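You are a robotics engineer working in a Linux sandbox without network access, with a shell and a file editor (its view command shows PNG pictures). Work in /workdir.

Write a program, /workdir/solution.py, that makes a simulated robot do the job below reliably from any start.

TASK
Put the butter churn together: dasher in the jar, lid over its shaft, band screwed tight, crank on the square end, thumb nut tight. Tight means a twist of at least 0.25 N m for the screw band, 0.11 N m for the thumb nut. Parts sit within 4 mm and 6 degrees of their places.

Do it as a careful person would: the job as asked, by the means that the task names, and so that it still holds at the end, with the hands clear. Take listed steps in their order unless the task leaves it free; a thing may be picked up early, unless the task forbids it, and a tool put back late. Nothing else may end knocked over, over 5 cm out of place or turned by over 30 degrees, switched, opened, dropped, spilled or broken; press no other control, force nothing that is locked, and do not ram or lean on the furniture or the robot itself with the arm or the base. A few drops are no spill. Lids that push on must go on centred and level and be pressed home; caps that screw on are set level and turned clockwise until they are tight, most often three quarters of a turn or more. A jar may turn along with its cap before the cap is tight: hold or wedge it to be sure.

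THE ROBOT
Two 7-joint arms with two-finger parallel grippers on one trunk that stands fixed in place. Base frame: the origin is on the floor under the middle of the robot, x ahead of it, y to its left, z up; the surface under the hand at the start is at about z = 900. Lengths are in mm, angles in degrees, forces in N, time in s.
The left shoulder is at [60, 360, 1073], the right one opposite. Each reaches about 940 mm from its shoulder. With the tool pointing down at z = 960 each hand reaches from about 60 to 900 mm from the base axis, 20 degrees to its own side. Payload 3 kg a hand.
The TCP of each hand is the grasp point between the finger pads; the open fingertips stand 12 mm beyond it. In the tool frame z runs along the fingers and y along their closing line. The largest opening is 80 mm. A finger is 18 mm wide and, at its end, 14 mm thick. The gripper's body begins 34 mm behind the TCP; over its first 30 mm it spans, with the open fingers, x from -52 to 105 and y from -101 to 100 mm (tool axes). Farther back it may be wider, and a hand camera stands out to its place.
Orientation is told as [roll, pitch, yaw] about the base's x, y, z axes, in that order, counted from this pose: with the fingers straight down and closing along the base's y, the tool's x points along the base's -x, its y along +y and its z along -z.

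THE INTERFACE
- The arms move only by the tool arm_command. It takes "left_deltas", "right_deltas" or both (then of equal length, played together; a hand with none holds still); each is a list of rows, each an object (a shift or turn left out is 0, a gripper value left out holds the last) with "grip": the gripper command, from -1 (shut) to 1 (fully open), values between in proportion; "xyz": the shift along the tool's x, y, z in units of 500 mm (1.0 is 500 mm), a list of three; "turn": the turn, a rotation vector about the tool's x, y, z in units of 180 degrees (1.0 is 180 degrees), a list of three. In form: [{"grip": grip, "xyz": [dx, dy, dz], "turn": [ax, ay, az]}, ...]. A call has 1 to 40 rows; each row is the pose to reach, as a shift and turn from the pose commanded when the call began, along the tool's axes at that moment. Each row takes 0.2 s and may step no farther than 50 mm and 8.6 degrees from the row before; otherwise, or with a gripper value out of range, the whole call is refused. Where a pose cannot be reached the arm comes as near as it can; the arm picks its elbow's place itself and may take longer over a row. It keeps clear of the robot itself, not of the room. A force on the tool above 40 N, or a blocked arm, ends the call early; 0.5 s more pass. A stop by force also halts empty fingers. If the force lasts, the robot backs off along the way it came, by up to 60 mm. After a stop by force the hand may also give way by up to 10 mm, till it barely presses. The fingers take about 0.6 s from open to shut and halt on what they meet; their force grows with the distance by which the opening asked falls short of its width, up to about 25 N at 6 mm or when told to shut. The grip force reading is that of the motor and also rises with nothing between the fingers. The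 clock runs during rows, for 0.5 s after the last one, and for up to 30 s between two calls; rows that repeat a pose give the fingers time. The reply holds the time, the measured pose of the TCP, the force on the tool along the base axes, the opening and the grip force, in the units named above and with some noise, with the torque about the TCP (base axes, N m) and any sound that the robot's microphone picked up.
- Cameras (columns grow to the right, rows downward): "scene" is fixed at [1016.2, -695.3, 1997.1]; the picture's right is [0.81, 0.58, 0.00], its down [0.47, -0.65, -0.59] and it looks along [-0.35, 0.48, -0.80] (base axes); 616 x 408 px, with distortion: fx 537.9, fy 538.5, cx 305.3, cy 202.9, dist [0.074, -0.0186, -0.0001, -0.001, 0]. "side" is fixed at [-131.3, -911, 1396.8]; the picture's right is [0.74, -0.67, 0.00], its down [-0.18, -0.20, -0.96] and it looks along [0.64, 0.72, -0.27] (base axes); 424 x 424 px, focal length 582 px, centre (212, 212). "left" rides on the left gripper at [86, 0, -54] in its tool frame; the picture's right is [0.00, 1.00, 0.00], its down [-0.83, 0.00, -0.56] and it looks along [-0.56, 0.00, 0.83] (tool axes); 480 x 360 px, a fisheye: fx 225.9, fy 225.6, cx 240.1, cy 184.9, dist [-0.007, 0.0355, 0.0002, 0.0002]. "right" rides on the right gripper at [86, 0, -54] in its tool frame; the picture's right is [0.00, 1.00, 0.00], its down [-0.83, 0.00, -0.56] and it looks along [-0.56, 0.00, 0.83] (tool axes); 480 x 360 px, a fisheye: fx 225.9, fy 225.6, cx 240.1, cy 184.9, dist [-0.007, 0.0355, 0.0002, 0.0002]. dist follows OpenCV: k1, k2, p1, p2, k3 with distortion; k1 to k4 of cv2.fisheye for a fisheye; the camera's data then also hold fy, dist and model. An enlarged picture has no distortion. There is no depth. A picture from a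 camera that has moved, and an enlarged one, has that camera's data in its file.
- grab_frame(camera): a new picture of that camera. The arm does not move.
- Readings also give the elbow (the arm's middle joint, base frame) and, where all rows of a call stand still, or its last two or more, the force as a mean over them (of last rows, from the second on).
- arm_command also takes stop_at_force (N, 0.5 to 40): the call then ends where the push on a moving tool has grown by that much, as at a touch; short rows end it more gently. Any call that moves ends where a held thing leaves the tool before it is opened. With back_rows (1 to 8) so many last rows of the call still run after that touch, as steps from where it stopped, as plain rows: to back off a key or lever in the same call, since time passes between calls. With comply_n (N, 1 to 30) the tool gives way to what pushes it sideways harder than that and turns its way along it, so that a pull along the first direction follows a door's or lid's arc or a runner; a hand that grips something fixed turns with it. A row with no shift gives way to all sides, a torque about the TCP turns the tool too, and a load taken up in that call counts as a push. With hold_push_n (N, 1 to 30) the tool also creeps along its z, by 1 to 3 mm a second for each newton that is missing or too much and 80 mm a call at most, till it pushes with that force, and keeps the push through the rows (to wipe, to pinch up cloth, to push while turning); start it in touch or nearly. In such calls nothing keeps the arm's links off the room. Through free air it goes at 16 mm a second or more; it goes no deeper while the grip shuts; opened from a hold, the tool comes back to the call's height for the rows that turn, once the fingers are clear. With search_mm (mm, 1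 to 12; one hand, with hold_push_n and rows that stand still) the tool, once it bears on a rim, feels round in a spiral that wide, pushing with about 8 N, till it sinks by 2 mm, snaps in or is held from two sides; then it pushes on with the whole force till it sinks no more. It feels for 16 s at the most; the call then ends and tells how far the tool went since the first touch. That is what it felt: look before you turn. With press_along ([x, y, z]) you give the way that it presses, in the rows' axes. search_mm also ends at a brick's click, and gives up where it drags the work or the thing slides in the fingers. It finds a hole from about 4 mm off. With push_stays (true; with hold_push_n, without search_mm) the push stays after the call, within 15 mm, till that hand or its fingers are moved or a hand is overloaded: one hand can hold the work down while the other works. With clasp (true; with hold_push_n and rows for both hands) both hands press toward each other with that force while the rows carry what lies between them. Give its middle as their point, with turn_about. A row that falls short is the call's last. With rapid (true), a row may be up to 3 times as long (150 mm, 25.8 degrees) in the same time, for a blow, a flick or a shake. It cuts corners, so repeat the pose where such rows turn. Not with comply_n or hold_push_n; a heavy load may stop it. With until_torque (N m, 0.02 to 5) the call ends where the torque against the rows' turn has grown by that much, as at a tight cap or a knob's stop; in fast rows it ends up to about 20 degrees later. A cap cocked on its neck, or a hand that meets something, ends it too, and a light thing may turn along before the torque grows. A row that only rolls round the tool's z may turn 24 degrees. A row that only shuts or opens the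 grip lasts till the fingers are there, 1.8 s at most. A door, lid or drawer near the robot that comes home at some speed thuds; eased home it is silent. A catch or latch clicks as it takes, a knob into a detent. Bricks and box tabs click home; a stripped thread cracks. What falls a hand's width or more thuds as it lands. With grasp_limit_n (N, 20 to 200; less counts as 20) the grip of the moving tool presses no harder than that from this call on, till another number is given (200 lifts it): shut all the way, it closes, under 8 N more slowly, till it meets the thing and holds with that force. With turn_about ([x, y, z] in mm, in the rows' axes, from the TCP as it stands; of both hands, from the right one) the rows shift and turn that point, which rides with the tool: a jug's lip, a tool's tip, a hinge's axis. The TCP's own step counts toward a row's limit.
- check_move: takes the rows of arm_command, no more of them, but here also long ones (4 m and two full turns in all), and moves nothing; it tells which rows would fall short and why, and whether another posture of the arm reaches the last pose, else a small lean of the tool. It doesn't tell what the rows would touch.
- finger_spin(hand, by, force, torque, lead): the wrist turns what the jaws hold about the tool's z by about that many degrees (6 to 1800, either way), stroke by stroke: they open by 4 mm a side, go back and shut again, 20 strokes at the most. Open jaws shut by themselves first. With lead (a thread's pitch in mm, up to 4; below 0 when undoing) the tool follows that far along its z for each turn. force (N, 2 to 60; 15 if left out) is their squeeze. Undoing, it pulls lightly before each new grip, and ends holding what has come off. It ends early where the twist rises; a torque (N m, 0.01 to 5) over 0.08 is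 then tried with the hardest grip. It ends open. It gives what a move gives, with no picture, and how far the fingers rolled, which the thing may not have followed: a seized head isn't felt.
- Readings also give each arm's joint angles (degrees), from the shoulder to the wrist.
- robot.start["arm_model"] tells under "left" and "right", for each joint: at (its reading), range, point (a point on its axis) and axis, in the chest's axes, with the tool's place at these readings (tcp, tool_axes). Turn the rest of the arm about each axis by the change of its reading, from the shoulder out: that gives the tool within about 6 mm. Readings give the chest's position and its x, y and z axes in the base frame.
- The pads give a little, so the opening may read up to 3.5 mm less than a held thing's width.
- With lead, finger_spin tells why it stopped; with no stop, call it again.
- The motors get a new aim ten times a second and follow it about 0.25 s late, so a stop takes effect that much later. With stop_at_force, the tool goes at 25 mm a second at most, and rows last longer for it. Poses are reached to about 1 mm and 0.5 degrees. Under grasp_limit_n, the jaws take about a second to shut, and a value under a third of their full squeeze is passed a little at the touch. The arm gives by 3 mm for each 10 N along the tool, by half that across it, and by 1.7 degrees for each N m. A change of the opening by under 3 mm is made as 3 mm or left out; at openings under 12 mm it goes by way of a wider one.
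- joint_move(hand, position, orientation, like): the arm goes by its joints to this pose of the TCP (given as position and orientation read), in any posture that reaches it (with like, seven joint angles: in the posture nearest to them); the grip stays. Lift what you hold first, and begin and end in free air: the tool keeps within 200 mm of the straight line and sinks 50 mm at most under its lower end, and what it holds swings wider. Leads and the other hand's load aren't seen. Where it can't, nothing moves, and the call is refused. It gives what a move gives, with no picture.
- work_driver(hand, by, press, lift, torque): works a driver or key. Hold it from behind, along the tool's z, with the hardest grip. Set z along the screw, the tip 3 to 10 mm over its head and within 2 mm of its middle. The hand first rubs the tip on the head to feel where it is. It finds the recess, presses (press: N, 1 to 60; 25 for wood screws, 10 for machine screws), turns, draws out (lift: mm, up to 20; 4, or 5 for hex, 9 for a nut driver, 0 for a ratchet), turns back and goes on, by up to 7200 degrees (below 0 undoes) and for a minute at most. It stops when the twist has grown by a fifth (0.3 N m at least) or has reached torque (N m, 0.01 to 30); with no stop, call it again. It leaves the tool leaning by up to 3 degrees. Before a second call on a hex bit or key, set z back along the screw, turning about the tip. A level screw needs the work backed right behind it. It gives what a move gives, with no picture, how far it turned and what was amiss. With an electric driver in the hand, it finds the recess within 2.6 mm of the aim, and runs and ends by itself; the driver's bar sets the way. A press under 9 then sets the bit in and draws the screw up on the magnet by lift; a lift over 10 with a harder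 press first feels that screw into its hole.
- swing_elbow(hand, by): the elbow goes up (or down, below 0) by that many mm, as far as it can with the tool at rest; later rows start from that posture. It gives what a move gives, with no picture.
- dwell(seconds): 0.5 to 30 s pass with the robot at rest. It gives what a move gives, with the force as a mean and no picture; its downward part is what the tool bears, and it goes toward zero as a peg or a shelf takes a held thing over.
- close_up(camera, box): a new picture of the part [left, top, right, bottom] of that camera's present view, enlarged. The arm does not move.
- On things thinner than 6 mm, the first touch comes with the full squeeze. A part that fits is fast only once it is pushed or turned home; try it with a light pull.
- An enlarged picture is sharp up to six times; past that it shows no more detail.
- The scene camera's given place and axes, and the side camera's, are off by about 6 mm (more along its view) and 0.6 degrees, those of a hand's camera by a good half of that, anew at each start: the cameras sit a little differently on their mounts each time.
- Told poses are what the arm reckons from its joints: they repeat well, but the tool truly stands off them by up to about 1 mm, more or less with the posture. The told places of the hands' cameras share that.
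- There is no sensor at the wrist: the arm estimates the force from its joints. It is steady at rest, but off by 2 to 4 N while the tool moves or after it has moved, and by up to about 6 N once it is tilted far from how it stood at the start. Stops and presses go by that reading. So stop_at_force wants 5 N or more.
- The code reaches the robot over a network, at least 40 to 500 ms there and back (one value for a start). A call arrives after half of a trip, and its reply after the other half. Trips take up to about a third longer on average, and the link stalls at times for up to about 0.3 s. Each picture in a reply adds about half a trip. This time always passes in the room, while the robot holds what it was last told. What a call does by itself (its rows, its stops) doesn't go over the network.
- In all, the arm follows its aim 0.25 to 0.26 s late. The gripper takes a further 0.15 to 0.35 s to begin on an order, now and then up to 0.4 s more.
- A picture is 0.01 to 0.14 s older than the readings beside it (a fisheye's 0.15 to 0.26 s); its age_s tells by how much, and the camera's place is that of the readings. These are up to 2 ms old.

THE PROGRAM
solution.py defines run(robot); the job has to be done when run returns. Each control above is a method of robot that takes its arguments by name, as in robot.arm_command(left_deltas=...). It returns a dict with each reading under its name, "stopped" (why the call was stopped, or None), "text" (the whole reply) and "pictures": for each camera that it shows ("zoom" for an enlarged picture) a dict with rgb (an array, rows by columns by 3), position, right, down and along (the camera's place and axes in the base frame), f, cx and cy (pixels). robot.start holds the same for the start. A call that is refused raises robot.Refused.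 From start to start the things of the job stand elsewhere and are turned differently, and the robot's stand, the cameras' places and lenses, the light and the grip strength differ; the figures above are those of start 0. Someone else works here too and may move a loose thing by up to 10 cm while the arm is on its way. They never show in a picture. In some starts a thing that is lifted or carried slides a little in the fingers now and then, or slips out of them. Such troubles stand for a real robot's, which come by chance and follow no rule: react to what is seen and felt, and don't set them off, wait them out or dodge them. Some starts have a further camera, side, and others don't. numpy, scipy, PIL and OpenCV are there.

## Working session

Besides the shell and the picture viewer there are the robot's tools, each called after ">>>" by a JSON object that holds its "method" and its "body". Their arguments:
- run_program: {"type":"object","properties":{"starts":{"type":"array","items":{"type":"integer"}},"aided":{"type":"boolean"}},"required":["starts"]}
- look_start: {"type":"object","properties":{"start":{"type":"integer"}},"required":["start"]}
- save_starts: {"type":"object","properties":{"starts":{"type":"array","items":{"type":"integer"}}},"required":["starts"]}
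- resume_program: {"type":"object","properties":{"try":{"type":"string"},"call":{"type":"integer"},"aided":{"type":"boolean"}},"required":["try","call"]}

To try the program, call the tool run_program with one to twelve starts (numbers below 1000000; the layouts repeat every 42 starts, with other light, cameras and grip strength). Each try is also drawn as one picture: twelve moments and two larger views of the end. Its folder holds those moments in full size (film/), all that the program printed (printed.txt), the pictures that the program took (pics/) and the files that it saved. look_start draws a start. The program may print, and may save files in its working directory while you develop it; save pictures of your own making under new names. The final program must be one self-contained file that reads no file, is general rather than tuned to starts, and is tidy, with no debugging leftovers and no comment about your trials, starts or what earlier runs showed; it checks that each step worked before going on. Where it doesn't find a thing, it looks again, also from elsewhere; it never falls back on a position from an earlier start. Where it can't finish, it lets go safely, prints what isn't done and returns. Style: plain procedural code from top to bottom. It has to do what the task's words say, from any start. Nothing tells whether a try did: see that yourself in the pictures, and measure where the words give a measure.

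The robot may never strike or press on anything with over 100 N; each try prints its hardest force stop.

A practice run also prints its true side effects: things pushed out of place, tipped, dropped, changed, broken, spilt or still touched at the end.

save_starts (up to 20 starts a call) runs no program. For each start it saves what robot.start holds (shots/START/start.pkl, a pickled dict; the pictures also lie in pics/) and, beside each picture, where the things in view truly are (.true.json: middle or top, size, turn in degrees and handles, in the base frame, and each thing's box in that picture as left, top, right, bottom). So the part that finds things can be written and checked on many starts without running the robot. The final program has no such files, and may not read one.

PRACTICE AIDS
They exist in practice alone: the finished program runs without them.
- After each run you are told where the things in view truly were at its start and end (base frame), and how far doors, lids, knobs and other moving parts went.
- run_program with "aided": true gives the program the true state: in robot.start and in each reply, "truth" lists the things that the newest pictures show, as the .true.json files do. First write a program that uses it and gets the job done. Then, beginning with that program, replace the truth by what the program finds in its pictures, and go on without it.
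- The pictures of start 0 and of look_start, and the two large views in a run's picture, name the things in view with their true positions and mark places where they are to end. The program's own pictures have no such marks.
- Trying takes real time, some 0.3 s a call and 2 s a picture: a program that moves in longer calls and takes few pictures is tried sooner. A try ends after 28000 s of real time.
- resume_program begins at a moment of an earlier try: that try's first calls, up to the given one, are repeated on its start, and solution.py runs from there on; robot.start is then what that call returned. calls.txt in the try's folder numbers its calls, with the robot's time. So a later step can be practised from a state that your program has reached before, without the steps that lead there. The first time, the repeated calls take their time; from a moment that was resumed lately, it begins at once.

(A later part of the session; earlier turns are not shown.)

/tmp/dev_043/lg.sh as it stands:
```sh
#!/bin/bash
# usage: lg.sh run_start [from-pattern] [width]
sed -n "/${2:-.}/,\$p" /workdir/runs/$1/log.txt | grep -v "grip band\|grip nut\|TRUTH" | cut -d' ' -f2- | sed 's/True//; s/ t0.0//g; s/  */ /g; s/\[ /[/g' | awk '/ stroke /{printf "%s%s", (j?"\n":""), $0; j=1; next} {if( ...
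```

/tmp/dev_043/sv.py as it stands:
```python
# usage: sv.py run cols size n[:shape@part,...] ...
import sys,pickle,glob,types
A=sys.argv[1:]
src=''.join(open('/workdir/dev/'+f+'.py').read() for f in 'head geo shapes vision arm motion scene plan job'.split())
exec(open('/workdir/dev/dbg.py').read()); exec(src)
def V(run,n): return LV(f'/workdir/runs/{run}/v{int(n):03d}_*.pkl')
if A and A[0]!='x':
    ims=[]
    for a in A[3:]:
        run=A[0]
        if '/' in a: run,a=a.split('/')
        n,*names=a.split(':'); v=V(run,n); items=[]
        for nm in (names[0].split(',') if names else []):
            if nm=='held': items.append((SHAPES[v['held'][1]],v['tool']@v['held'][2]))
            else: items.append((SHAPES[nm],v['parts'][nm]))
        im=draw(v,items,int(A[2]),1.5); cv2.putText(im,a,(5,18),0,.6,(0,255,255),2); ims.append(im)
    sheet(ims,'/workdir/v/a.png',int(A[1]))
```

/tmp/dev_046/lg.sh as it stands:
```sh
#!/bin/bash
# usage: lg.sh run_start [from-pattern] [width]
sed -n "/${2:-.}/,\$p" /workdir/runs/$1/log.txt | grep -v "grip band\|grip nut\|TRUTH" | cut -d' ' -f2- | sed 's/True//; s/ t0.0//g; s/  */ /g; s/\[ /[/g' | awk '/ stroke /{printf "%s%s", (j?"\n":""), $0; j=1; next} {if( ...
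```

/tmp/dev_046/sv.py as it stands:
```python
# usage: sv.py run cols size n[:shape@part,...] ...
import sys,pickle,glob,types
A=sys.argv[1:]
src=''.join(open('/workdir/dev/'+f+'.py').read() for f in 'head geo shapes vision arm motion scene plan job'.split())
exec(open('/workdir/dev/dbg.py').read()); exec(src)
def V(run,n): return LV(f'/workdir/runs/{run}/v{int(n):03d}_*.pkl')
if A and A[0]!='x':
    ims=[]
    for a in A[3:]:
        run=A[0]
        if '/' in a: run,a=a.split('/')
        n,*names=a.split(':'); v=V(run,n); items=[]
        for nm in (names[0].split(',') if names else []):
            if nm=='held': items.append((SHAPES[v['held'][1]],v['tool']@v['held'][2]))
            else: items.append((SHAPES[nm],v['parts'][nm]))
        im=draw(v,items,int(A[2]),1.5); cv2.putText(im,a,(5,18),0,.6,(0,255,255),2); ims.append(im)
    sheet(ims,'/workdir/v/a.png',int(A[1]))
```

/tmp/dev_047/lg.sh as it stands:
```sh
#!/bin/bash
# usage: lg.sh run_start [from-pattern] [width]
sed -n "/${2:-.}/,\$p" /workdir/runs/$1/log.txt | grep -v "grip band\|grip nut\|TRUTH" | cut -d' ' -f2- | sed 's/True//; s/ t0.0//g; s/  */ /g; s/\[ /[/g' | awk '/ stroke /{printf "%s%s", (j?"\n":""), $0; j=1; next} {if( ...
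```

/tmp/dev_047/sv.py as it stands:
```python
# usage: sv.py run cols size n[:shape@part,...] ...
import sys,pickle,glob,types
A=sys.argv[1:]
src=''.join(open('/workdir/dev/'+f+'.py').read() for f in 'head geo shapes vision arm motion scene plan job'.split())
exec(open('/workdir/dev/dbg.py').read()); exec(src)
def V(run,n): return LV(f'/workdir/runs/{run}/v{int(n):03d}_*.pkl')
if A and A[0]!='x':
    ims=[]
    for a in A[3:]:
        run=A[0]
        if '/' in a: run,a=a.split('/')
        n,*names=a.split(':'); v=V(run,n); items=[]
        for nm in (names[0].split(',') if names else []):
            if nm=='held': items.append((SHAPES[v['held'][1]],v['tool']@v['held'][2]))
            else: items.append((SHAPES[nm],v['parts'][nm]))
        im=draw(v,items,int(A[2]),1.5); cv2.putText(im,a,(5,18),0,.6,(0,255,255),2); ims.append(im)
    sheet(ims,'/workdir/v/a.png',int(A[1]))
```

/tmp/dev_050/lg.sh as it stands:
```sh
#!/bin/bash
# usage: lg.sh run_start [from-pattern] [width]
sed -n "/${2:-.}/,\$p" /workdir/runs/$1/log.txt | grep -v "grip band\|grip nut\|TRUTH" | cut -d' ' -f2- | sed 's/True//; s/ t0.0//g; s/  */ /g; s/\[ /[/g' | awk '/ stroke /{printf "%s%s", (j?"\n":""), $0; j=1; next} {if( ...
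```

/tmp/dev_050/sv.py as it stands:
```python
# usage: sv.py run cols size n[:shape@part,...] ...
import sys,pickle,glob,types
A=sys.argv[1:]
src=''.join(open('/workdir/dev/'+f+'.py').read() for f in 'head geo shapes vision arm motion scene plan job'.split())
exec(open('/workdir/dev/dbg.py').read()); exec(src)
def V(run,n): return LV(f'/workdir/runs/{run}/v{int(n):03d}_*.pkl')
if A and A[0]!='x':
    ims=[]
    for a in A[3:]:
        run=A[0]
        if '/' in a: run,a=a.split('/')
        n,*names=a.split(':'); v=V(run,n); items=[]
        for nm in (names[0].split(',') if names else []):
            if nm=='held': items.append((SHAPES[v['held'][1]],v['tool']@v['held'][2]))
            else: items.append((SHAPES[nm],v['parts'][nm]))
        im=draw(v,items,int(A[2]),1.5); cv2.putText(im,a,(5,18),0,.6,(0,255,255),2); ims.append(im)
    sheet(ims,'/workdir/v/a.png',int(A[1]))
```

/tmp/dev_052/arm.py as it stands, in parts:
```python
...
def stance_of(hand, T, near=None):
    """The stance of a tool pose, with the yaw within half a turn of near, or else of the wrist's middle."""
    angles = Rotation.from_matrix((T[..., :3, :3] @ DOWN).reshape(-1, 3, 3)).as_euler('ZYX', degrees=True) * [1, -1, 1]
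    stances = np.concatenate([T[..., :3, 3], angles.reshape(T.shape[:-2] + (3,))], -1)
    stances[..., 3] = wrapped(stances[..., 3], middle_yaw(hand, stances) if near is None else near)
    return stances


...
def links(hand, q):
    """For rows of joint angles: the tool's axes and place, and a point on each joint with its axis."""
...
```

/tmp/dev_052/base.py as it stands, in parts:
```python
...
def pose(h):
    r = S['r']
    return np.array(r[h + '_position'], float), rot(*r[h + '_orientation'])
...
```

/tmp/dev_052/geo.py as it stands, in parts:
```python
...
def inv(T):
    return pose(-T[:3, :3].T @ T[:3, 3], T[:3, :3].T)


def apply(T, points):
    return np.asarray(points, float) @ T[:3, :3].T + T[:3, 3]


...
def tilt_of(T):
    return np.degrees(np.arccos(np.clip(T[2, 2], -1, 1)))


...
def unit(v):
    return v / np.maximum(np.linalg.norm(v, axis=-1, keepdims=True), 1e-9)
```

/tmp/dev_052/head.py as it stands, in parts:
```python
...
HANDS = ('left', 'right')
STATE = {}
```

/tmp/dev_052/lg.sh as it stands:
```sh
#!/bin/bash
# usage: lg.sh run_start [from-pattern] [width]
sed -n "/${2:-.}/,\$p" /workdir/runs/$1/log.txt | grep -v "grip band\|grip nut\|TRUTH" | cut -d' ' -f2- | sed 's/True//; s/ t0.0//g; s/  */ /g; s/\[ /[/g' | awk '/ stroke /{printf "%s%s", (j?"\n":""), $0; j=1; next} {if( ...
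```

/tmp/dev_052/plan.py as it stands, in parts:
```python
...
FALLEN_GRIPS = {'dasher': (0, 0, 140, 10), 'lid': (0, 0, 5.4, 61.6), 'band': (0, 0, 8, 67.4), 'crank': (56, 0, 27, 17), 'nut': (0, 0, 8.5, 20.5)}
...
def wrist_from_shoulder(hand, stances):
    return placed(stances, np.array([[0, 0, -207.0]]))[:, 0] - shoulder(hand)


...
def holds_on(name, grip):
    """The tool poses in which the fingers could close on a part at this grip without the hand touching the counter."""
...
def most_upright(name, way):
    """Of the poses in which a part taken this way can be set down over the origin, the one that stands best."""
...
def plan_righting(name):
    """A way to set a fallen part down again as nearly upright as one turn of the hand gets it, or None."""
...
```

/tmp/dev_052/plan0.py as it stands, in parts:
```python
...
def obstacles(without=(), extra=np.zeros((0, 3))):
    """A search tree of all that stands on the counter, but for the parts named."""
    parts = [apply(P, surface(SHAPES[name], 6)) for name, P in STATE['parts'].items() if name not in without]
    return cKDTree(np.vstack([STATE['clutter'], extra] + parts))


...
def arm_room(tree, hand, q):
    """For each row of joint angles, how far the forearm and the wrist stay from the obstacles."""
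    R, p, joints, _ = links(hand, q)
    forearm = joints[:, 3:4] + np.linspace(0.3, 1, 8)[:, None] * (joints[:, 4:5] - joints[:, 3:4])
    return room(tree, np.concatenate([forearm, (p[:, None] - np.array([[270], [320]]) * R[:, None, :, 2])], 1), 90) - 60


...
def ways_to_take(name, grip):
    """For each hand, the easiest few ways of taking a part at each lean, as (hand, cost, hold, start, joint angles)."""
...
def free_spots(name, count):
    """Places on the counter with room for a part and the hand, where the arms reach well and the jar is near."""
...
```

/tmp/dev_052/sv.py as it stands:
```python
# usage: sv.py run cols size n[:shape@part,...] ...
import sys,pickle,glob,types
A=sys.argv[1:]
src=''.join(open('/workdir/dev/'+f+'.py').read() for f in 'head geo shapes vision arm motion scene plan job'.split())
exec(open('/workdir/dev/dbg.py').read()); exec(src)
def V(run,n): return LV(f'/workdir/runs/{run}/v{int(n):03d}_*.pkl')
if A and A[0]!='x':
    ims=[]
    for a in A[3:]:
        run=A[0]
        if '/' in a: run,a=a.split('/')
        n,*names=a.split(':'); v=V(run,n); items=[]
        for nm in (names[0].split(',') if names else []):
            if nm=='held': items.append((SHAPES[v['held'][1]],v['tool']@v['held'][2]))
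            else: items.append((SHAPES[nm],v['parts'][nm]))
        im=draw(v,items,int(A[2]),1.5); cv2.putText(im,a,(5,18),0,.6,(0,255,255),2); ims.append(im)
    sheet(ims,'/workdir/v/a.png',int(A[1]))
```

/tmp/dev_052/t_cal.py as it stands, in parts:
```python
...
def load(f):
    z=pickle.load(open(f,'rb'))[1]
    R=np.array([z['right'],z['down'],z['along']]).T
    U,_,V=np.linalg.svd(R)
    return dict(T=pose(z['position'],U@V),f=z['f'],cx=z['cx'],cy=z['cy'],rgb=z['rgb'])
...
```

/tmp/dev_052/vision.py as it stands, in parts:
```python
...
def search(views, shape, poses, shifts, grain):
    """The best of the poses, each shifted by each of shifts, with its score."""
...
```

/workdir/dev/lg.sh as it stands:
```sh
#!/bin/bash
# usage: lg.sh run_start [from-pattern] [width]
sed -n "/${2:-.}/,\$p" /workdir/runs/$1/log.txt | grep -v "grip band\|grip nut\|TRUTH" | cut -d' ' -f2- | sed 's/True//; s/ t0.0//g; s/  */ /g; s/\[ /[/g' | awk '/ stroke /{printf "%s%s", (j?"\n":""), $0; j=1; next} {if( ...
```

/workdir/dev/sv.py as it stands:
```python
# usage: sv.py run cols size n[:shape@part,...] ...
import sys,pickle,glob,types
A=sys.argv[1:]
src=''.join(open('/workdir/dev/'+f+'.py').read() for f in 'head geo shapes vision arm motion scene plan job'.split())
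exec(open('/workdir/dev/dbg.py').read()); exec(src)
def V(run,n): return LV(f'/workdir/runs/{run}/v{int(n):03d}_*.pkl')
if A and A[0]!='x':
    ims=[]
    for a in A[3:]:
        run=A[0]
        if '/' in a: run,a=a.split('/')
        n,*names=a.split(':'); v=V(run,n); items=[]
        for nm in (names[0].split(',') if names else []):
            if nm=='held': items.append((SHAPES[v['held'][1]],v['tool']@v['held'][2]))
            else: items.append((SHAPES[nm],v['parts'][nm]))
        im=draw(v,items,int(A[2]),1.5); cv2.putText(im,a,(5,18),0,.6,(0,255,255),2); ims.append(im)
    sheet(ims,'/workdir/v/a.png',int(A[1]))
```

```bash
cd /workdir/runs; cat > /tmp/st2.py <<'E'
import glob,re,numpy as np
for f in sorted(glob.glob('04[6-9]_*/log.txt')+glob.glob('05*/log.txt')):
    L=open(f).read().split('\n'); seq=[]
    for i,l in enumerate(L):
        m=re.search(r'stroke (\d+) (\w+) \[(.*?)\] \[(.*?)\] (\S+) rel (\d+) (jar|crank) (\S+) (\S+)',l)
        if m:
            o=[x for x in L[i+1:i+3] if ' open ' in x]
            if not o: continue
            seq.append((int(m[1]),m[7],float(m[3].split()[3]),float(o[0].split()[-1]),int(m[6]),int(m[8]),float(m[9]),float(m[5]),i))
    s=[x for x in seq if x[1]=='crank']
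    if not s: continue
    P=[i for i,l in enumerate(L) if 'pointer' in l]
    k=max(i for i,x in enumerate(s) if x[8]<P[-2])
    g=[l.split()[-1] for l in L if 'grip nut' in l][-1]
    print(f.split('/')[0],g,'|',' '.join('%d:%.1f/%.2f/%d'%(x[0],x[0]+x[2],x[3],(s[k][4]-x[4]+180)%360-180) for x in s[k+1:]))
E
python3 /tmp/st2.py
```

```text
046_start13 31.30 | 14:0.1/0.06/1 45:0.2/0.08/40 45:-0.1/0.08/84 45:0.0/-0.01/90 45:0.1/0.23/113 45:0.1/0.11/129 8:0.7/0.29/131 14:0.8/0.38/134 20:0.5/0.26/135 14:0.5/0.40/134 28:0.2/0.19/135
046_start14 42.00 | 121:0.5/0.04/0 45:0.0/0.09/40 45:0.3/0.08/69 45:0.0/0.20/111 45:0.2/0.02/118 45:0.0/-0.02/119 8:0.5/0.22/120 14:0.7/0.31/122 20:0.4/0.23/131 14:0.1/-0.04/132 28:0.2/0.23/139
046_start15 44.10 | 160:0.3/0.07/1 45:0.2/0.10/41 45:-0.1/0.16/85 45:0.0/0.02/92 45:0.2/0.01/91 45:0.2/-0.02/92 8:0.6/0.25/92 14:0.5/0.30/97 20:0.0/0.17/104 14:-0.2/0.07/104 28:0.1/0.15/113
046_start16 24.20 | 85:-0.1/0.04/2 45:0.2/0.09/42 45:0.1/0.19/66 45:0.2/0.12/110 45:0.1/0.10/111 45:0.1/0.14/112 8:0.5/0.28/111 14:0.5/0.20/112 20:0.3/0.23/111 14:0.4/0.26/111 28:0.3/0.16/111
046_start17 26.00 | 27:0.7/0.11/0 45:-0.2/0.00/23 45:0.2/0.18/62 45:-0.2/0.00/68 45:0.0/0.00/67 45:-0.2/0.00/67 8:0.4/0.20/67 14:0.6/0.26/68 20:0.4/0.27/73 14:0.2/0.16/76 28:0.2/0.19/89
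046_start19 39.40 | 52:0.6/0.08/1 45:0.0/0.08/44 45:0.1/0.10/89 45:-0.2/0.00/97 45:0.2/-0.07/97 45:-0.2/-0.01/98 8:0.6/0.19/98 14:0.9/0.50/98 20:0.8/0.40/97 14:0.4/0.18/101 28:0.2/0.19/119
046_start21 34.00 | 86:0.8/0.07/0 45:-0.1/0.10/45 45:0.3/0.08/89 45:0.0/-0.04/97 45:-0.2/-0.05/97 45:-0.1/0.01/97 8:0.3/0.28/98 14:0.6/0.37/98 20:0.7/0.29/97 14:0.6/0.31/97 28:0.4/0.20/98
046_start22 24.10 | 41:0.1/0.08/2 45:0.4/0.11/31 45:0.4/0.12/74 45:0.0/0.00/80 45:0.1/0.01/84 45:0.5/0.16/118 8:0.3/0.10/124 14:0.3/0.25/124 20:0.2/0.15/125 14:0.4/0.31/124 28:0.1/0.15/125
046_start23 36.10 | 118:0.4/0.00/1 45:-0.0/0.07/37 45:0.3/0.28/80 45:0.4/0.35/121 45:0.3/0.23/125 45:0.1/0.23/124 8:0.6/0.40/124 14:0.5/0.28/125 20:0.2/0.11/125 14:0.8/0.30/125 28:0.0/0.13/125
046_start8 41.20 | 21:0.2/0.08/1 45:0.3/0.13/46 45:-0.1/0.14/90 45:-0.1/-0.01/98 45:0.1/0.02/102 45:0.4/0.21/137 8:0.7/0.34/140 14:0.8/0.44/144 20:0.5/0.42/144 14:0.7/0.55/143 28:0.4/0.26/143
046_start9 22.00 | 71:0.3/0.01/0 45:0.1/0.09/30 45:0.3/0.09/73 45:0.0/-0.01/78 45:-0.3/0.02/79 45:0.1/0.01/79 8:0.6/0.26/78 14:0.4/0.22/79 20:0.3/0.22/79 14:0.5/0.23/82 28:0.2/0.19/101
048_start17 26.20 | 45:0.1/0.09/40 45:0.3/0.18/83 45:-0.1/0.00/89 45:-0.1/-0.03/91 11:0.1/0.15/93 11:0.4/0.17/94 45:0.0/-0.01/126 11:0.7/0.36/131 11:0.7/0.21/134
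048_start20 42.90 | 45:0.3/0.12/42 45:0.2/0.05/85 45:0.0/0.00/90 45:0.2/0.24/127 11:1.0/0.44/134
048_start24 42.00 | 45:0.1/0.05/41 45:0.0/0.18/85 45:0.1/0.03/98 45:0.5/0.04/134 11:0.6/0.19/142 11:0.7/0.41/142
048_start26 24.70 | 45:0.2/0.08/45 45:0.3/0.11/89 45:-0.1/-0.07/97 45:0.2/-0.01/102 11:0.2/0.13/103 11:0.4/0.16/104 45:0.3/0.18/134 11:0.3/0.27/137
048_start27 29.00 | 45:0.2/0.09/43 45:0.2/0.08/87 45:0.2/0.10/93 45:0.2/0.21/135 11:0.7/0.36/135
048_start29 30.00 | 45:0.1/0.08/40 45:0.3/0.13/82 45:-0.1/0.01/96 45:-0.1/-0.01/97 11:0.6/0.27/98 11:0.3/0.21/102
049_start42 26.90 | 45:0.0/0.06/40 45:0.3/0.10/84 45:-0.1/0.00/97 45:0.0/0.02/97 11:0.5/0.41/97 11:0.7/0.32/98
049_start43 32.10 | 45:0.2/0.07/41 45:0.2/0.11/84 45:0.0/-0.10/88 45:-0.2/-0.05/91 11:0.3/0.25/94 11:0.2/0.06/96 45:0.2/0.10/127 11:0.6/0.42/132
049_start44 28.80 | 45:-0.1/0.05/41 45:-0.0/0.15/78 45:0.0/0.25/81 45:0.2/0.12/104 11:0.2/0.13/114 11:0.3/0.15/116 45:0.1/0.09/123 11:0.1/-0.04/124 11:-0.1/-0.03/124 45:0.4/0.20/126
049_start45 33.80 | 45:-0.1/0.08/38 45:0.0/0.13/81 45:0.0/0.03/86 45:0.1/0.16/123 11:0.6/0.34/129 11:0.4/0.23/131
049_start46 37.90 | 45:0.2/0.11/40 45:0.3/0.05/84 45:-0.2/0.01/91 45:0.3/0.20/128 11:0.7/0.47/136
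049_start48 32.30 | 45:0.1/0.07/38 45:0.0/0.10/81 45:0.1/0.00/85 45:0.3/0.16/117 11:0.4/0.24/125 11:0.8/0.39/130
049_start49 32.60 | 45:0.2/0.09/40 45:-0.2/0.00/61 45:0.2/0.11/102 45:0.2/0.01/106 11:0.7/0.42/106 11:0.6/0.35/107
049_start54 34.00 | 45:-0.2/-0.02/43 45:0.2/0.08/84 45:0.0/0.05/129 45:-0.0/0.01/174 11:0.1/0.01/-175 11:0.2/-0.05/-173 45:0.2/0.10/-134 11:0.1/0.05/-126 11:-0.1/0.01/-125 45:0.1/0.01/-94 11:0.2/0.14/-83 11:0.1/0.09/-82 45:0.1/0.15/-48 11:0.5/0.23/-41 11:0.5/0.24/-41
049_start60 28.90 | 45:0.1/-0.04/26 45:0.3/0.11/70 45:0.1/-0.02/81 45:0.1/0.17/116 11:0.4/0.20/124 11:0.2/0.23/126
049_start67 31.80 | 45:0.1/0.04/42 45:0.2/0.11/86 45:-0.2/0.01/93 45:0.1/-0.01/95 11:0.3/0.18/99 11:0.3/0.06/100 45:0.2/0.22/130
049_start70 20.60 | 45:0.1/0.09/39 45:0.3/0.09/82 45:-0.3/-0.03/98 45:0.1/0.01/98 11:0.7/0.34/98 11:0.6/0.23/98
051_start47 23.20 | 45:0.2/0.08/47 45:0.3/0.27/83 45:0.2/0.06/122 45:0.2/0.18/129 11:0.1/0.10/128 11:0.4/0.09/128 45:0.4/0.17/129 11:0.3/-0.06/128 11:0.3/0.01/129 45:0.3/0.21/128
051_start50 39.60 | 45:-0.1/0.16/43 45:0.1/0.16/88 45:0.1/-0.03/96 45:0.2/0.12/131 11:0.5/0.32/139 11:0.6/0.32/141
051_start51 24.90 | 45:0.3/0.03/41 45:0.1/0.19/84 45:0.1/-0.01/96 45:0.1/-0.01/96 11:0.5/0.23/96 11:0.9/0.40/96
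051_start52 31.90 | 45:0.1/0.04/40 45:-0.1/0.00/67 45:0.0/0.11/106 45:0.2/0.00/112 11:0.6/0.18/113 11:0.5/0.29/113
051_start53 41.50 | 45:0.2/0.09/41 45:0.1/0.09/85 45:0.1/0.05/101 45:0.1/0.01/103 11:0.5/0.06/105 11:0.1/0.10/106 45:0.1/0.28/139 11:0.6/0.33/147
051_start55 39.70 | 45:0.0/0.05/40 45:0.3/-0.05/84 45:-0.2/0.02/106 45:-0.1/0.00/106 11:0.3/0.24/108 11:0.3/0.16/111 45:0.0/0.24/144
051_start56 43.00 | 45:-0.1/0.08/41 45:0.3/0.13/72 45:-0.1/0.00/76 45:0.2/0.17/114 11:0.7/0.37/121 11:0.6/0.34/120
051_start57 26.70 | 45:0.0/0.08/43 45:0.4/0.19/86 45:-0.2/0.01/93 45:-0.1/0.03/98 11:0.5/0.20/101 11:0.4/0.16/101 45:0.4/0.21/133
051_start59 45.00 | 45:0.2/0.08/41 45:0.0/0.01/70 45:0.4/0.18/109 45:0.2/0.06/114 11:0.5/0.41/114
051_start61 22.50 | 45:0.2/0.10/34 45:0.1/0.07/77 45:-0.1/0.04/86 45:-0.3/0.01/87 11:0.3/0.06/89 11:0.3/0.08/89 45:0.0/0.03/122 11:0.7/0.39/127 11:0.4/0.24/130
051_start62 43.00 | 45:-0.1/0.00/34 45:0.4/0.13/72 45:0.0/0.04/79 45:0.1/0.22/114 11:0.4/0.31/123
052_start103 26.10 | 45:0.0/-0.03/25 45:0.1/0.09/66 45:-0.2/0.00/72 45:0.3/0.16/111 11:0.5/0.34/115 11:0.5/0.27/116
052_start28 29.00 | 45:0.2/0.05/29 45:0.1/0.09/73 45:-0.2/0.00/79 45:0.3/0.26/116 11:0.4/0.18/124
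052_start52 31.80 | 45:0.0/-0.05/33 45:0.2/0.12/71 45:0.0/-0.01/77 45:0.1/0.30/115 11:0.8/0.31/121
052_start59 44.80 | 45:0.3/0.05/42 45:0.1/0.12/86 45:-0.1/0.00/103 45:-0.2/0.02/103 11:0.6/0.12/106 11:0.1/0.13/108 45:0.2/0.16/141 11:0.8/0.51/144 11:0.4/0.33/148
052_start63 20.50 | 45:-0.1/0.10/40 45:0.1/0.11/83 45:0.0/0.11/95 45:0.1/-0.06/103 11:0.5/0.25/104 11:0.6/0.17/105 45:-0.3/0.00/108 11:0.3/0.07/108 11:0.2/0.00/108 45:0.4/0.33/138
052_start64 23.30 | 45:0.0/0.09/39 45:0.1/0.11/84 45:0.2/0.03/88 45:-0.2/-0.03/91 11:0.2/0.12/94 11:-0.1/0.11/95 45:0.2/0.21/128 11:0.4/0.22/130
052_start65 34.00 | 45:-0.1/0.07/42 45:0.0/0.14/86 45:0.4/0.21/89 45:0.3/0.20/132
052_start66 25.60 | 45:0.2/-0.04/28 45:0.3/0.10/69 45:-0.1/-0.06/76 45:0.3/0.18/113 11:0.4/0.31/120
052_start68 37.10 | 45:0.3/0.08/43 45:0.1/0.17/87 45:0.0/0.01/100 45:0.1/-0.01/100 11:0.8/0.37/100 11:0.4/0.38/101
052_start69 41.90 | 45:0.4/0.11/42 45:0.2/0.09/87 45:0.3/0.23/131 45:0.4/0.40/133
052_start89 43.90 | 45:0.3/0.05/39 45:0.2/0.21/84 45:0.8/0.47/117 45:0.6/0.35/118
```

```bash
cd /workdir/dev; cat t51.py; cat /workdir/runs/0{46,48,49,51,52}_*/log.txt | awk '$4=="grip"{k=$5; w=$6; if(!(k in mn)||w<mn[k])mn[k]=w; if(w>mx[k])mx[k]=w; n[k]++} END{for(k in n)print k,n[k],mn[k],mx[k]}'; cat /workdir/runs/0{46,48,49,51,52}_*/log.txt | awk '$4=="grip"{print $5, int($6)}' | sort | uniq -c
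```

```text
import sys; A0=sys.argv[1:]; sys.argv=['x','x']
exec(open('/workdir/dev/sv.py').read())
import time
def note(*a): pass
B=brink
for d in sorted(glob.glob('/workdir/runs/04[689]_*')+glob.glob('/workdir/runs/051_*'))[int(A0[0])::2]:
    f=glob.glob(d+'/state_survey*.pkl')
    if not f: continue
    STATE.update(pickle.load(open(f[0],'rb')))
    P=STATE['parts']['dasher']; e=inland(P[None,:3,3])[0]
    if e>150: continue
    out=[]
    for brink in (lambda n,p: np.zeros(p.shape[:-1]), B):
        t=time.time(); p=plan_errand('dasher')
        out.append('%s%s c%.0f %s via %s in %.0f %s %.0fs'%(p['hand'],' RELAY'*p['relay'],p['cost'],p['hold'][3:5].round(),(p['start']-p['hold'])[:3].round(),inland(p['start'][None,:3])[0],np.round(p['dbg']),time.time()-t))
    print(d.split('/')[-1],'edge',round(e),' || '.join(out),flush=True)
nut 1259 18.50 20.50
lid 58 20.30 21.40
dasher 58 8.60 9.50
crank 85 15.50 18.90
band 629 67.30 68.50
    291 band 67
    338 band 68
     13 crank 15
     13 crank 16
     59 crank 18
     16 dasher 8
     42 dasher 9
     20 lid 20
     38 lid 21
    428 nut 18
    442 nut 19
    389 nut 20
```

```bash
cd /workdir/dev; cat > t52.py <<'E'
import sys; A0=sys.argv[1:]; sys.argv=['x','x']
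exec(open('/workdir/dev/sv.py').read())
import time
def note(*a): pass
STATE.update(pickle.load(open('/workdir/runs/052_start58/state_recover_dasher.pkl','rb')))
print({k:(P[:3,3].round(),round(tilt_of(P))) for k,P in STATE['parts'].items()})
c=STATE['clutter']; print(len(c)); 
from scipy.cluster.hierarchy import fclusterdata
lab=fclusterdata(c[::3],20,'distance')
for k in set(lab): p=c[::3][lab==k]; print(k,len(p),p.min(0),p.max(0))
name='dasher'
for hand in HANDS:
    H=holds_on(name,FALLEN_GRIPS[name]); print(hand,stance_of(hand,H).round())
    print(np.linalg.norm(wrist_from_shoulder(hand,stance_of(hand,H)),axis=1).round())
    w=ways_to_take(name,FALLEN_GRIPS[name],hand)
    for x in w:
        g=most_upright(name,x)
        print(hand,round(x['cost']),x['hold'].round(),None if g is None else tilt_of(g))
print(free_spots(name,HANDS)[:4])
print(plan_righting(name))
E
python3 t52.py
```

```text
{'lid': (array([733., 203., 901.]), 0), 'band': (array([632., 106., 901.]), 0), 'crank': (array([ 612., -184.,  901.]), 0), 'nut': (array([ 737., -267.,  901.]), 0), 'jar': (array([719., -55., 901.]), 0), 'dasher': (array([818., -78., 929.]), 97)}
27818
1 8154 [ 704. -640.  909.] [1112. -136. 1125.]
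2 1 [ 952. -504. 1101.] [ 952. -504. 1101.]
3 1 [1112. -608.  997.] [1112. -608.  997.]
4 1 [1112. -608. 1021.] [1112. -608. 1021.]
5 1 [1112. -472.  981.] [1112. -472.  981.]
6 1 [1112. -472. 1005.] [1112. -472. 1005.]
7 1 [1112. -472. 1029.] [1112. -472. 1029.]
8 1 [1112. -472. 1053.] [1112. -472. 1053.]
9 1 [1112. -472. 1077.] [1112. -472. 1077.]
10 1 [1112. -472. 1101.] [1112. -472. 1101.]
11 1 [1112. -472. 1125.] [1112. -472. 1125.]
12 13 [952. -24. 909.] [1000.    0.  925.]
13 386 [1024.  -48.  909.] [1112.   32. 1045.]
14 151 [1016.   64.  909.] [1112.  152.  989.]
15 280 [1048.  264.  909.] [1112.  320. 1125.]
16 206 [848. 224. 909.] [952. 304. 957.]
17 73 [856.  72. 917.] [912. 136. 981.]
left [[835.  60. 916.  83.  -0.   0.]
 [835.  61. 917.  83. -15.  -0.]
 [835.  62. 917.  83. -30.  -0.]
 [835.  62. 917.  83. -42.   0.]
 [835.  63. 917.  83. -50.   0.]
 [834.  59. 917.  83.  15.   0.]
 [834.  59. 917.  83.  30.   0.]
 [835.  60. 916. -97.  -0.   0.]
 [834.  59. 917. -97. -15.   0.]
 [834.  59. 917. -97. -30.   0.]
 [834.  58. 917. -97. -42.   0.]
 [834.  58. 917. -97. -50.   0.]
 [835.  61. 917. -97.  15.   0.]
 [835.  62. 917. -97.  30.   0.]]
[832. 820. 812. 808. 807. 847. 863. 832. 847. 863. 876. 884. 820. 812.]
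right [[835.  60. 916.  83.  -0.   0.]
 [835.  61. 917.  83. -15.  -0.]
 [835.  62. 917.  83. -30.  -0.]
 [835.  62. 917.  83. -42.   0.]
 [835.  63. 917.  83. -50.   0.]
 [834.  59. 917.  83.  15.   0.]
 [834.  59. 917.  83.  30.   0.]
 [835.  60. 916. -97.  -0.   0.]
 [834.  59. 917. -97. -15.   0.]
 [834.  59. 917. -97. -30.   0.]
 [834.  58. 917. -97. -42.   0.]
 [834.  58. 917. -97. -50.   0.]
 [835.  61. 917. -97.  15.   0.]
 [835.  62. 917. -97.  30.   0.]]
[883. 915. 946. 970. 984. 852. 825. 883. 852. 825. 808. 799. 915. 946.]
[array([752.,  80., 901.]), array([632., 248., 901.]), array([ 632., -304.,  901.]), array([ 632., -376.,  901.])]
None
```

```bash
cd /workdir/runs; cat > /tmp/st3.py <<'E'
import glob,re,numpy as np
D={'crank':[], 'nut':[], 'lid':[]}
for f in sorted(glob.glob('04[6-9]_*/log.txt')+glob.glob('05*/log.txt')):
    cur=None; ch=None
    for l in open(f):
        m=re.search(r'PLAN (\w+) ',l)
        if m: cur=m[1]
        m=re.search(r'see churn \((\S+) (\S+) ',l)
        if m: ch=np.array([float(m[1]),float(m[2])]); first=True
        m=re.search(r'see dasher \((\S+) (\S+) (\S+) .*?\) (\S+) (.*)',l)
        if m and cur in D and ch is not None:
            d=np.array([float(m[1]),float(m[2])])-ch
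            D[cur].append((np.linalg.norm(d),float(m[4]),f.split('/')[0],first,m[5])); first=False
for k in ('crank','nut'):
    print(k,np.percentile([x[0] for x in D[k]],[50,90,97]).round(1), np.percentile([x[1] for x in D[k]],[1,5,50]))
    for x in sorted(D[k],reverse=True)[:8]: print('  ',x)
    for x in sorted(D[k],key=lambda x:x[1])[:5]: print('  s',x)
E
python3 /tmp/st3.py; ./../dev/lg.sh 052_start63 "PLAN crank" 200 | head -60
```

```text
crank [0.9 1.8 5.3] [0.4113 0.4465 0.735 ]
   (np.float64(5.966573556070537), 0.52, '052_start103', True, '{4.0 3.5 4.6 y-85 t0}')
   (np.float64(5.8898217290508885), 0.44, '052_start103', False, '{3.9 3.5 4.2 y-84 t0}')
   (np.float64(5.546169849544818), 0.49, '052_start63', True, '{-6.5 0.4 -0.5 y4 t1}')
   (np.float64(5.456189146281475), 0.49, '052_start63', False, '{-6.4 0.4 -0.4 y2 t1}')
   (np.float64(5.099019513592807), 0.46, '052_start63', True, '{-6.1 0.6 -0.4 y-7 t0}')
   (np.float64(3.736308338453903), 0.46, '052_start103', True, '{3.1 -1.4 4.6 y-93 t0}')
   (np.float64(3.736308338453903), 0.41, '052_start103', False, '{3.1 -1.4 4.5 y-93 t0}')
   (np.float64(3.699999999999996), 0.29, '049_start45', True, '{-0.7 -5.0 0.7 y135 t2}')
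  s (np.float64(3.699999999999996), 0.29, '049_start45', True, '{-0.7 -5.0 0.7 y135 t2}')
  s (np.float64(3.736308338453903), 0.41, '052_start103', False, '{3.1 -1.4 4.5 y-93 t0}')
  s (np.float64(2.863564212655337), 0.42, '052_start103', True, '{2.1 -0.9 4.5 y-94 t0}')
  s (np.float64(2.8301943396169618), 0.42, '052_start63', False, '{-3.9 -0.1 -0.3 y-2 t0}')
  s (np.float64(0.8062257748298127), 0.43, '046_start17', False, '{-1.4 -2.0 -0.6 y50 t2}')
nut [0.7 1.3 1.8] [0.5901 0.65   0.78  ]
   (np.float64(2.0099751242241823), 0.83, '046_start23', True, '{-1.6 2.8 0.3 y-177 t2}')
   (np.float64(2.0099751242241823), 0.83, '046_start23', False, '{-1.6 2.8 0.3 y-177 t2}')
   (np.float64(1.9104973174543098), 0.82, '046_start17', True, '{-2.1 -3.4 0.3 y90 t2}')
   (np.float64(1.8384776310850799), 0.78, '046_start17', False, '{-2.1 -3.3 0.4 y90 t2}')
   (np.float64(1.4999999999999447), 0.76, '048_start20', False, '{-0.6 -0.1 1.0 y90 t0}')
   (np.float64(1.4866068747318515), 0.65, '051_start50', False, '{-0.3 0.8 -0.7 y-88 t0}')
   (np.float64(1.3601470508735631), 0.74, '052_start64', False, '{0.5 1.8 1.0 y90 t2}')
   (np.float64(1.3601470508735631), 0.71, '052_start64', True, '{0.5 1.8 1.2 y90 t2}')
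  s (np.float64(1.0295630140986802), 0.54, '051_start55', True, '{-0.1 0.8 -0.2 y-175 t0}')
  s (np.float64(0.6324555320336983), 0.59, '049_start67', False, '{-1.0 -1.4 0.9 y-83 t1}')
  s (np.float64(0.9899494936611153), 0.6, '049_start43', False, '{-0.2 0.4 0.1 y-92 t0}')
  s (np.float64(1.3416407864998838), 0.62, '046_start8', True, '{0.0 1.7 -0.5 y-91 t0}')
  s (np.float64(0.9486832980504981), 0.64, '051_start62', False, '{0.0 0.0 0.1 y88 t0}')
c201 v66 PLAN crank right relay 43 [740. -126. 933. 120. -30.] [573. 230. 933. 221. -30.] [22. 29.]
c204 v67 see crank (684.1 -125.4 900.5 y-0.8) 0.92 {0.3 0.3 0.5 y0 t0}
c206 v68 see crank (684.0 -125.4 900.1 y-0.9) 0.85 {0.2 0.1 0.1 y0 t0}
c208 v69 see crank (684.0 -125.8 901.0 y-0.8) 0.88 {0.2 -0.2 1.0 y0 t0}
c209 v69 grip crank 16.20 21.30
c214 v69 lower 0.20 [-0.7 -0.8 0.2] 16.20
c219 v69 CHECKPOINT run_errand_crank
c219 v69 PLAN crank left 12 [584. 175. 917. -89. -15.] [608. 24. 1095. -96. -15.] [30. 29.]
c222 v70 see crank (584.3 175.0 900.1 y101.0) 0.95 {0.1 -1.3 0.1 y-0 t0}
c224 v71 see crank (584.1 175.2 900.2 y100.9) 0.93 {-0.1 -1.1 0.2 y-0 t0}
c226 v72 see crank (584.0 175.3 900.0 y101.0) 0.88 {-0.2 -1.0 0.0 y0 t0}
c227 v72 grip crank 18.90 21.40
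c231 v73 held crank [0. 0.1 -0.1 0.1 -0.4 0.6] [0.1 0.1 -0.1 0.1 -0.4 0.6] 0.89 0.89 {-0.3 -1.3 -0.9 y0 t0} {-0.3 -1.3 -1.0 y0 t0}
c234 v75 see churn (607.5 24.0 898.4 y0.0) 0.80 {-0.5 -2.0 -1.6 y69 t0}
c234 v75 see dasher (602.5 26.4 906.8 y97.5) 0.49 {-6.5 0.4 -0.5 y4 t1}
c236 v76 held crank [0. 0. 0. 0.1 -0.1 -0. ] [0. 0. 0. 0.2 -0.1 -0.1] 0.88 0.88 {-0.8 -0.8 -0.2 y1 t0} {-0.8 -0.8 -0.2 y1 t0}
c237 v77 see dasher (602.6 26.4 906.9 y96.5) 0.49 {-6.4 0.4 -0.4 y2 t1}
c238 v77 lower 24.90 [-0.3 -1. 1.6] 18.90
c239 v77 lower 24.90 [-0.4 -0.5 0.3] 18.90
c242 v78 held crank [0.1 0. -0. 0.1 -0.2 -0. ] [0.1 0. -0. 0.2 -0.2 -0.1] 0.89 0.89 {-0.9 -1.2 -0.3 y0 t0} {-0.9 -1.2 -0.3 y-0 t0}
c245 v80 see churn (607.5 24.4 898.4 y0.0) 0.84 {-0.5 -1.6 -1.6 y69 t0}
c245 v80 see dasher (602.9 26.6 906.9 y86.9) 0.46 {-6.1 0.6 -0.4 y-7 t0}
c247 v81 held crank [0. 0. 0. 0.1 -0.1 -0.1] [0. 0. -0. 0.2 -0.1 -0.1] 0.88 0.88 {-0.8 -0.6 -0.1 y-0 t0} {-0.8 -0.6 -0.1 y-0 t0}
c248 v82 see dasher (605.1 25.9 906.9 y92.0) 0.42 {-3.9 -0.1 -0.3 y-2 t0}
c248 v82 SETBACK the dasher is not where it was 
c253 v82 lower 0.40 [-0.5 -0.3 1. ] 18.90
c290 v98 survey crank 586,175 0.69 nut 689,118 0.59 jar 609,25 0.45
c298 v101 examine crank [580.44 205.24 914.3 ]
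c298 v101 rests crank (584.7 175.4 901.1 y99.3) 0.61 (581.6 230.9 911.4 y-74.0 t90.0) 0.34 (596.5 177.8 910.4 y100.6 t90.0) 0.37 {'name': 'crank', 'centre': [580.0, 203.0, 921.0], 'size': [74.0, 19.0,
c298 v101 CHECKPOINT recover_crank
c298 v101 PLAN crank left 12 [585. 175. 916. -91. -0.] [609. 25. 1094. -103. 0.] [30. 43.]
c301 v102 see crank (584.8 175.2 900.4 y100.8) 0.93 {-0.3 -1.1 0.4 y-0 t0}
c303 v103 see crank (584.9 175.2 899.8 y100.9) 0.90 {-0.2 -1.1 -0.2 y-0 t0}
c305 v104 see crank (585.0 175.5 900.1 y100.9) 0.83 {-0.2 -0.8 0.1 y-0 t0}
c306 v104 grip crank 18.90 21.70
c310 v105 held crank [-0.1 0.1 -0.3 0.1 0.1 -0.3] [0. 0.1 -0.4 0.1 0.1 -0.3] 0.76 0.75 {-1.0 -0.9 -0.5 y1 t0} {-1.0 -0.9 -0.6 y1 t0}
c313 v107 see churn (607.6 24.7 900.8 y0.0) 0.57 {-0.4 -1.3 0.8 y69 t0}
c313 v107 see dasher (608.2 24.1 907.6 y90.5) 0.70 {-0.8 -1.9 0.3 y-3 t0}
c315 v108 held crank [0. 0. -0. 0.1 0. -0. ] [-0. 0.1 0. 0.2 0.2 -0. ] 0.77 0.77 {-0.1 -0.6 0.2 y1 t0} {-0.1 -0.6 0.3 y1 t0}
c316 v109 see dasher (608.2 24.1 907.7 y90.3) 0.70 {-0.8 -1.9 0.5 y-4 t0}
c317 v109 lower -0.30 [-1.7 -2.2 1.4] 18.90
c322 v111 seated crank (608.1 24.0 1079.8 y90.6 t4.6) 0.83 over -0.5 {-0.9 -1.2 0.6 y-0 t7}
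c323 v111 CHECKPOINT run_errand_crank
c323 v111 PLAN nut left 2 [689. 119. 917. -110. 15.] [608. 25. 1116. -105. 15.] [30. 39.]
c326 v112 see nut (687.4 118.0 900.7 y5.0) 0.75 {-0.6 -1.0 0.7 y-104 t0}
c328 v113 see nut (687.2 117.6 899.8 y5.0) 0.75 {-0.8 -1.4 -0.2 y-104 t0}
c331 v113 SETBACK something is in the way of the left hand 
c366 v129 survey nut 688,118 0.57 jar 609,22 0.44
c374 v132 examine nut [688. 118. 907.43]
c374 v132 rests nut (688.7 118.1 899.5 y0.0) 0.75 (694.1 115.8 907.9 y165.0 t59.0) 0.46 (680.0 121.4 911.6 y-15.0 t90.0) 0.43 (688.8 118.0 915.5 y-180.0 t180.0) 0.55 {'name': 'thumb nut', 'centre': [6
c374 v132 CHECKPOINT recover_nut
c374 v132 PLAN nut left 5 [689. 119. 917. -120. 30.] [608. 22. 1118. 10. 30.] [30. 32.]
c377 v133 see nut (686.9 117.5 899.4 y0.0) 0.78 {-1.1 -1.5 -0.6 y-109 t0}
c379 v134 see nut (687.2 117.7 899.8 y-0.0) 0.69 {-0.8 -1.3 -0.2 y-109 t0}
c381 v135 see nut (687.5 117.9 900.0 y0.0) 0.75 {-0.5 -1.1 0.0 y-109 t0}
c386 v136 held nut [-0. -0.1 0. -0. -0.1 -0. ] [0.6 -0. 0. -0. -0.8 -0. ] 0.78 0.79 {-0.3 -0.9 -0.0 y-110 t0} {0.3 -0.8 -0.1 y-110 t0}
c389 v138 see churn (607.2 22.0 901.3 y-5.0) 0.48 {-0.8 -1.0 1.3 y63 t0}
c389 v138 see dasher (607.1 22.9 907.8 y90.3) 0.85 {0.1 2.9 0.5 y4 t2}
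c391 v139 held nut [-0. -0. 0. -0. 0. 0.] [0.7 -0. -0. -0. -0.5 -0. ] 0.80 0.80 {0.0 0.1 0.1 y-110 t0} {0.7 0.2 0.0 y-110 t0}
c392 v140 see dasher (607.1 23.0 907.7 y90.3) 0.81 {0.1 3.0 0.4 y4 t2}
```

```bash
cd /workdir/runs/052_start63; grep -E "^c(32[4-9]|33[0-4]) " joints.txt; grep -n -E "^ *(32[4-9]|33[0-3])\b" calls.txt | cut -c1-260; ls film | head -20; grep TRUTH log.txt
```

```text
c324 left [689.2, 118.6, 1165.6, -110.1, 14.9, -0.2] [7.2, 22.7, 12.4, 74.9, 10.2, 83.4, -92.6]
c325 left [689.9, 118.6, 1026.8, -110.1, 14.9, -0.1] [6.8, 25.3, 12.6, 91.4, 10.5, 64.8, -96.4]
c327 left [687.8, 118.8, 955.1, -110.1, 14.9, -0.1] [6.9, 29.3, 12.8, 96.1, 10.4, 56.3, -97.9]
c329 left [692.9, 123.1, 943.9, -109.8, 14.9, 1.3] [6.2, 30.0, 13.0, 97.1, 10.6, 53.3, -98.5]
c330 left [693.8, 121.0, 931.5, -109.8, 14.9, 1.5] [6.3, 31.3, 13.1, 97.2, 10.4, 51.8, -98.6]
c331 left [694.2, 120.7, 931.6, -109.8, 15.0, 1.4] [6.2, 31.4, 13.2, 97.0, 10.4, 52.0, -98.5]
c332 left [694.1, 121.0, 931.4, -109.6, 15.0, 1.2] [6.2, 31.5, 13.2, 96.8, 10.4, 52.2, -98.4]
c333 right [379.8, -499.8, 1229.9, 45.1, 0.3, -0.0] [-21.8, -37.5, -1.4, 130.4, -0.6, 87.0, -67.9]
c334 left [382.2, 501.2, 1227.5, -45.0, -0.1, -0.2] [-18.0, -37.0, -4.0, 130.2, -2.4, 86.9, -66.1]
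324:324 601.5 s arm_command
325:325 603.1 s arm_command
326:326 603.3 s close_up
327:327 607.4 s arm_command
328:328 607.6 s close_up
329:329 611.1 s arm_command
330:330 613.2 s arm_command
331:331 614.7 s arm_command
332:332 615.9 s arm_command
333:333 617.2 s arm_command
00_0s.png
01_52s.png
02_91s.png
03_140s.png
04_207s.png
05_290s.png
06_454s.png
07_617s.png
08_772s.png
09_902s.png
10_1065s.png
11_1172s.png
468 c260 v82 TRUTH jar[608, 26, 975]y-69t0 dasher[609, 26, 1006]y94t0 lid[608, 25, 1061]y-32t0 band[608, 26, 1046]y97t0 crank[580, 203, 921]y101t0 nut[688, 119, 907]y109t0
622 c336 v113 TRUTH jar[608, 23, 975]y-68t0 dasher[607, 20, 1006]y86t2 lid[608, 22, 1061]y-31t0 band[608, 23, 1046]y98t0 crank[609, 53, 1098]y85t10 nut[688, 119, 907]y109t0
1172 c624 v184 TRUTH jar[615, 23, 975]y-80t0 dasher[615, 22, 1006]y-114t0 lid[615, 23, 1061]y-44t0 band[615, 23, 1046]y86t0 crank[604, -2, 1101]y-115t0 nut[615, 22, 1101]y-106t0
```

```bash
cd /workdir/dev; cat > t53.py <<'E'
import sys; A0=sys.argv[1:]; sys.argv=['x','x']
exec(open('/workdir/dev/sv.py').read())
STATE.update(pickle.load(open('/workdir/runs/052_start63/state_run_errand_crank.pkl','rb')))
knob=apply(STATE['parts']['crank'],[56,0,42]); print('knob top',knob)
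for q in ([6.9, 29.3, 12.8, 96.1, 10.4, 56.3, -97.9],[6.2, 30.0, 13.0, 97.1, 10.6, 53.3, -98.5],[6.3, 31.3, 13.1, 97.2, 10.4, 51.8, -98.6]):
    R,p,J,A=links('left',np.array([q]))
    print('tcp',p.round(),'\njoints',J[0].round().tolist(),'\naxes',A[0].round(2).tolist())
    T=pose(p[0],R[0]); print('knob in tool',apply(inv(T),knob).round())
    e,w=J[0,3],J[0,4]; u=unit(w-e); a=A[0,5]; d=knob-J[0,5]
    print('knob from joint6: along forearm %.0f, along axis6 %.0f, third %.0f'%(d@u,d@a,d@np.cross(u,a)))
    print(arm_room(obstacles(['nut']),'left',np.array([[q]])))
E
python3 t53.py; python3 -c "
from PIL import Image
a=Image.open('/workdir/runs/052_start63/film/07_617s.png'); print(a.size); a.resize((a.width*2,a.height*2)).save('/workdir/v/a.png')"
```

```text
knob top [ 608.03   83.16 1117.2 ]
tcp [[687. 118. 956.]] 
joints [[60.0, 360.0, 1073.0], [60.0, 360.0, 1073.0], [214.0, 341.0, 1349.0], [281.0, 315.0, 1309.0], [620.0, 186.0, 1159.0], [620.0, 186.0, 1159.0], [697.0, 142.0, 1052.0]] 
axes [[0.0, 0.0, -1.0], [0.12, 0.99, 0.0], [-0.49, 0.06, -0.87], [0.31, 0.94, -0.11], [-0.76, 0.31, 0.57], [0.2, 0.95, -0.25], [0.09, 0.24, 0.97]]
knob in tool [ -99.  -63. -141.]
knob from joint6: along forearm 39, along axis6 -90, third -57
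[30.]
tcp [[693. 123. 944.]] 
joints [[60.0, 360.0, 1073.0], [60.0, 360.0, 1073.0], [217.0, 343.0, 1347.0], [284.0, 317.0, 1307.0], [620.0, 192.0, 1146.0], [620.0, 192.0, 1146.0], [699.0, 148.0, 1041.0]] 
axes [[0.0, 0.0, -1.0], [0.11, 0.99, 0.0], [-0.5, 0.05, -0.87], [0.3, 0.95, -0.11], [-0.75, 0.31, 0.59], [0.18, 0.95, -0.26], [0.07, 0.25, 0.97]]
knob in tool [-108.  -63. -151.]
knob from joint6: along forearm 36, along axis6 -98, third -46
[30.]
tcp [[694. 121. 931.]] 
joints [[60.0, 360.0, 1073.0], [60.0, 360.0, 1073.0], [223.0, 342.0, 1343.0], [289.0, 316.0, 1301.0], [621.0, 190.0, 1132.0], [621.0, 190.0, 1132.0], [700.0, 146.0, 1028.0]] 
axes [[0.0, 0.0, -1.0], [0.11, 0.99, 0.0], [-0.52, 0.06, -0.85], [0.3, 0.95, -0.12], [-0.73, 0.31, 0.61], [0.18, 0.95, -0.26], [0.06, 0.25, 0.97]]
knob in tool [-110.  -64. -165.]
knob from joint6: along forearm 30, along axis6 -100, third -34
[30.]
(640, 400)
```

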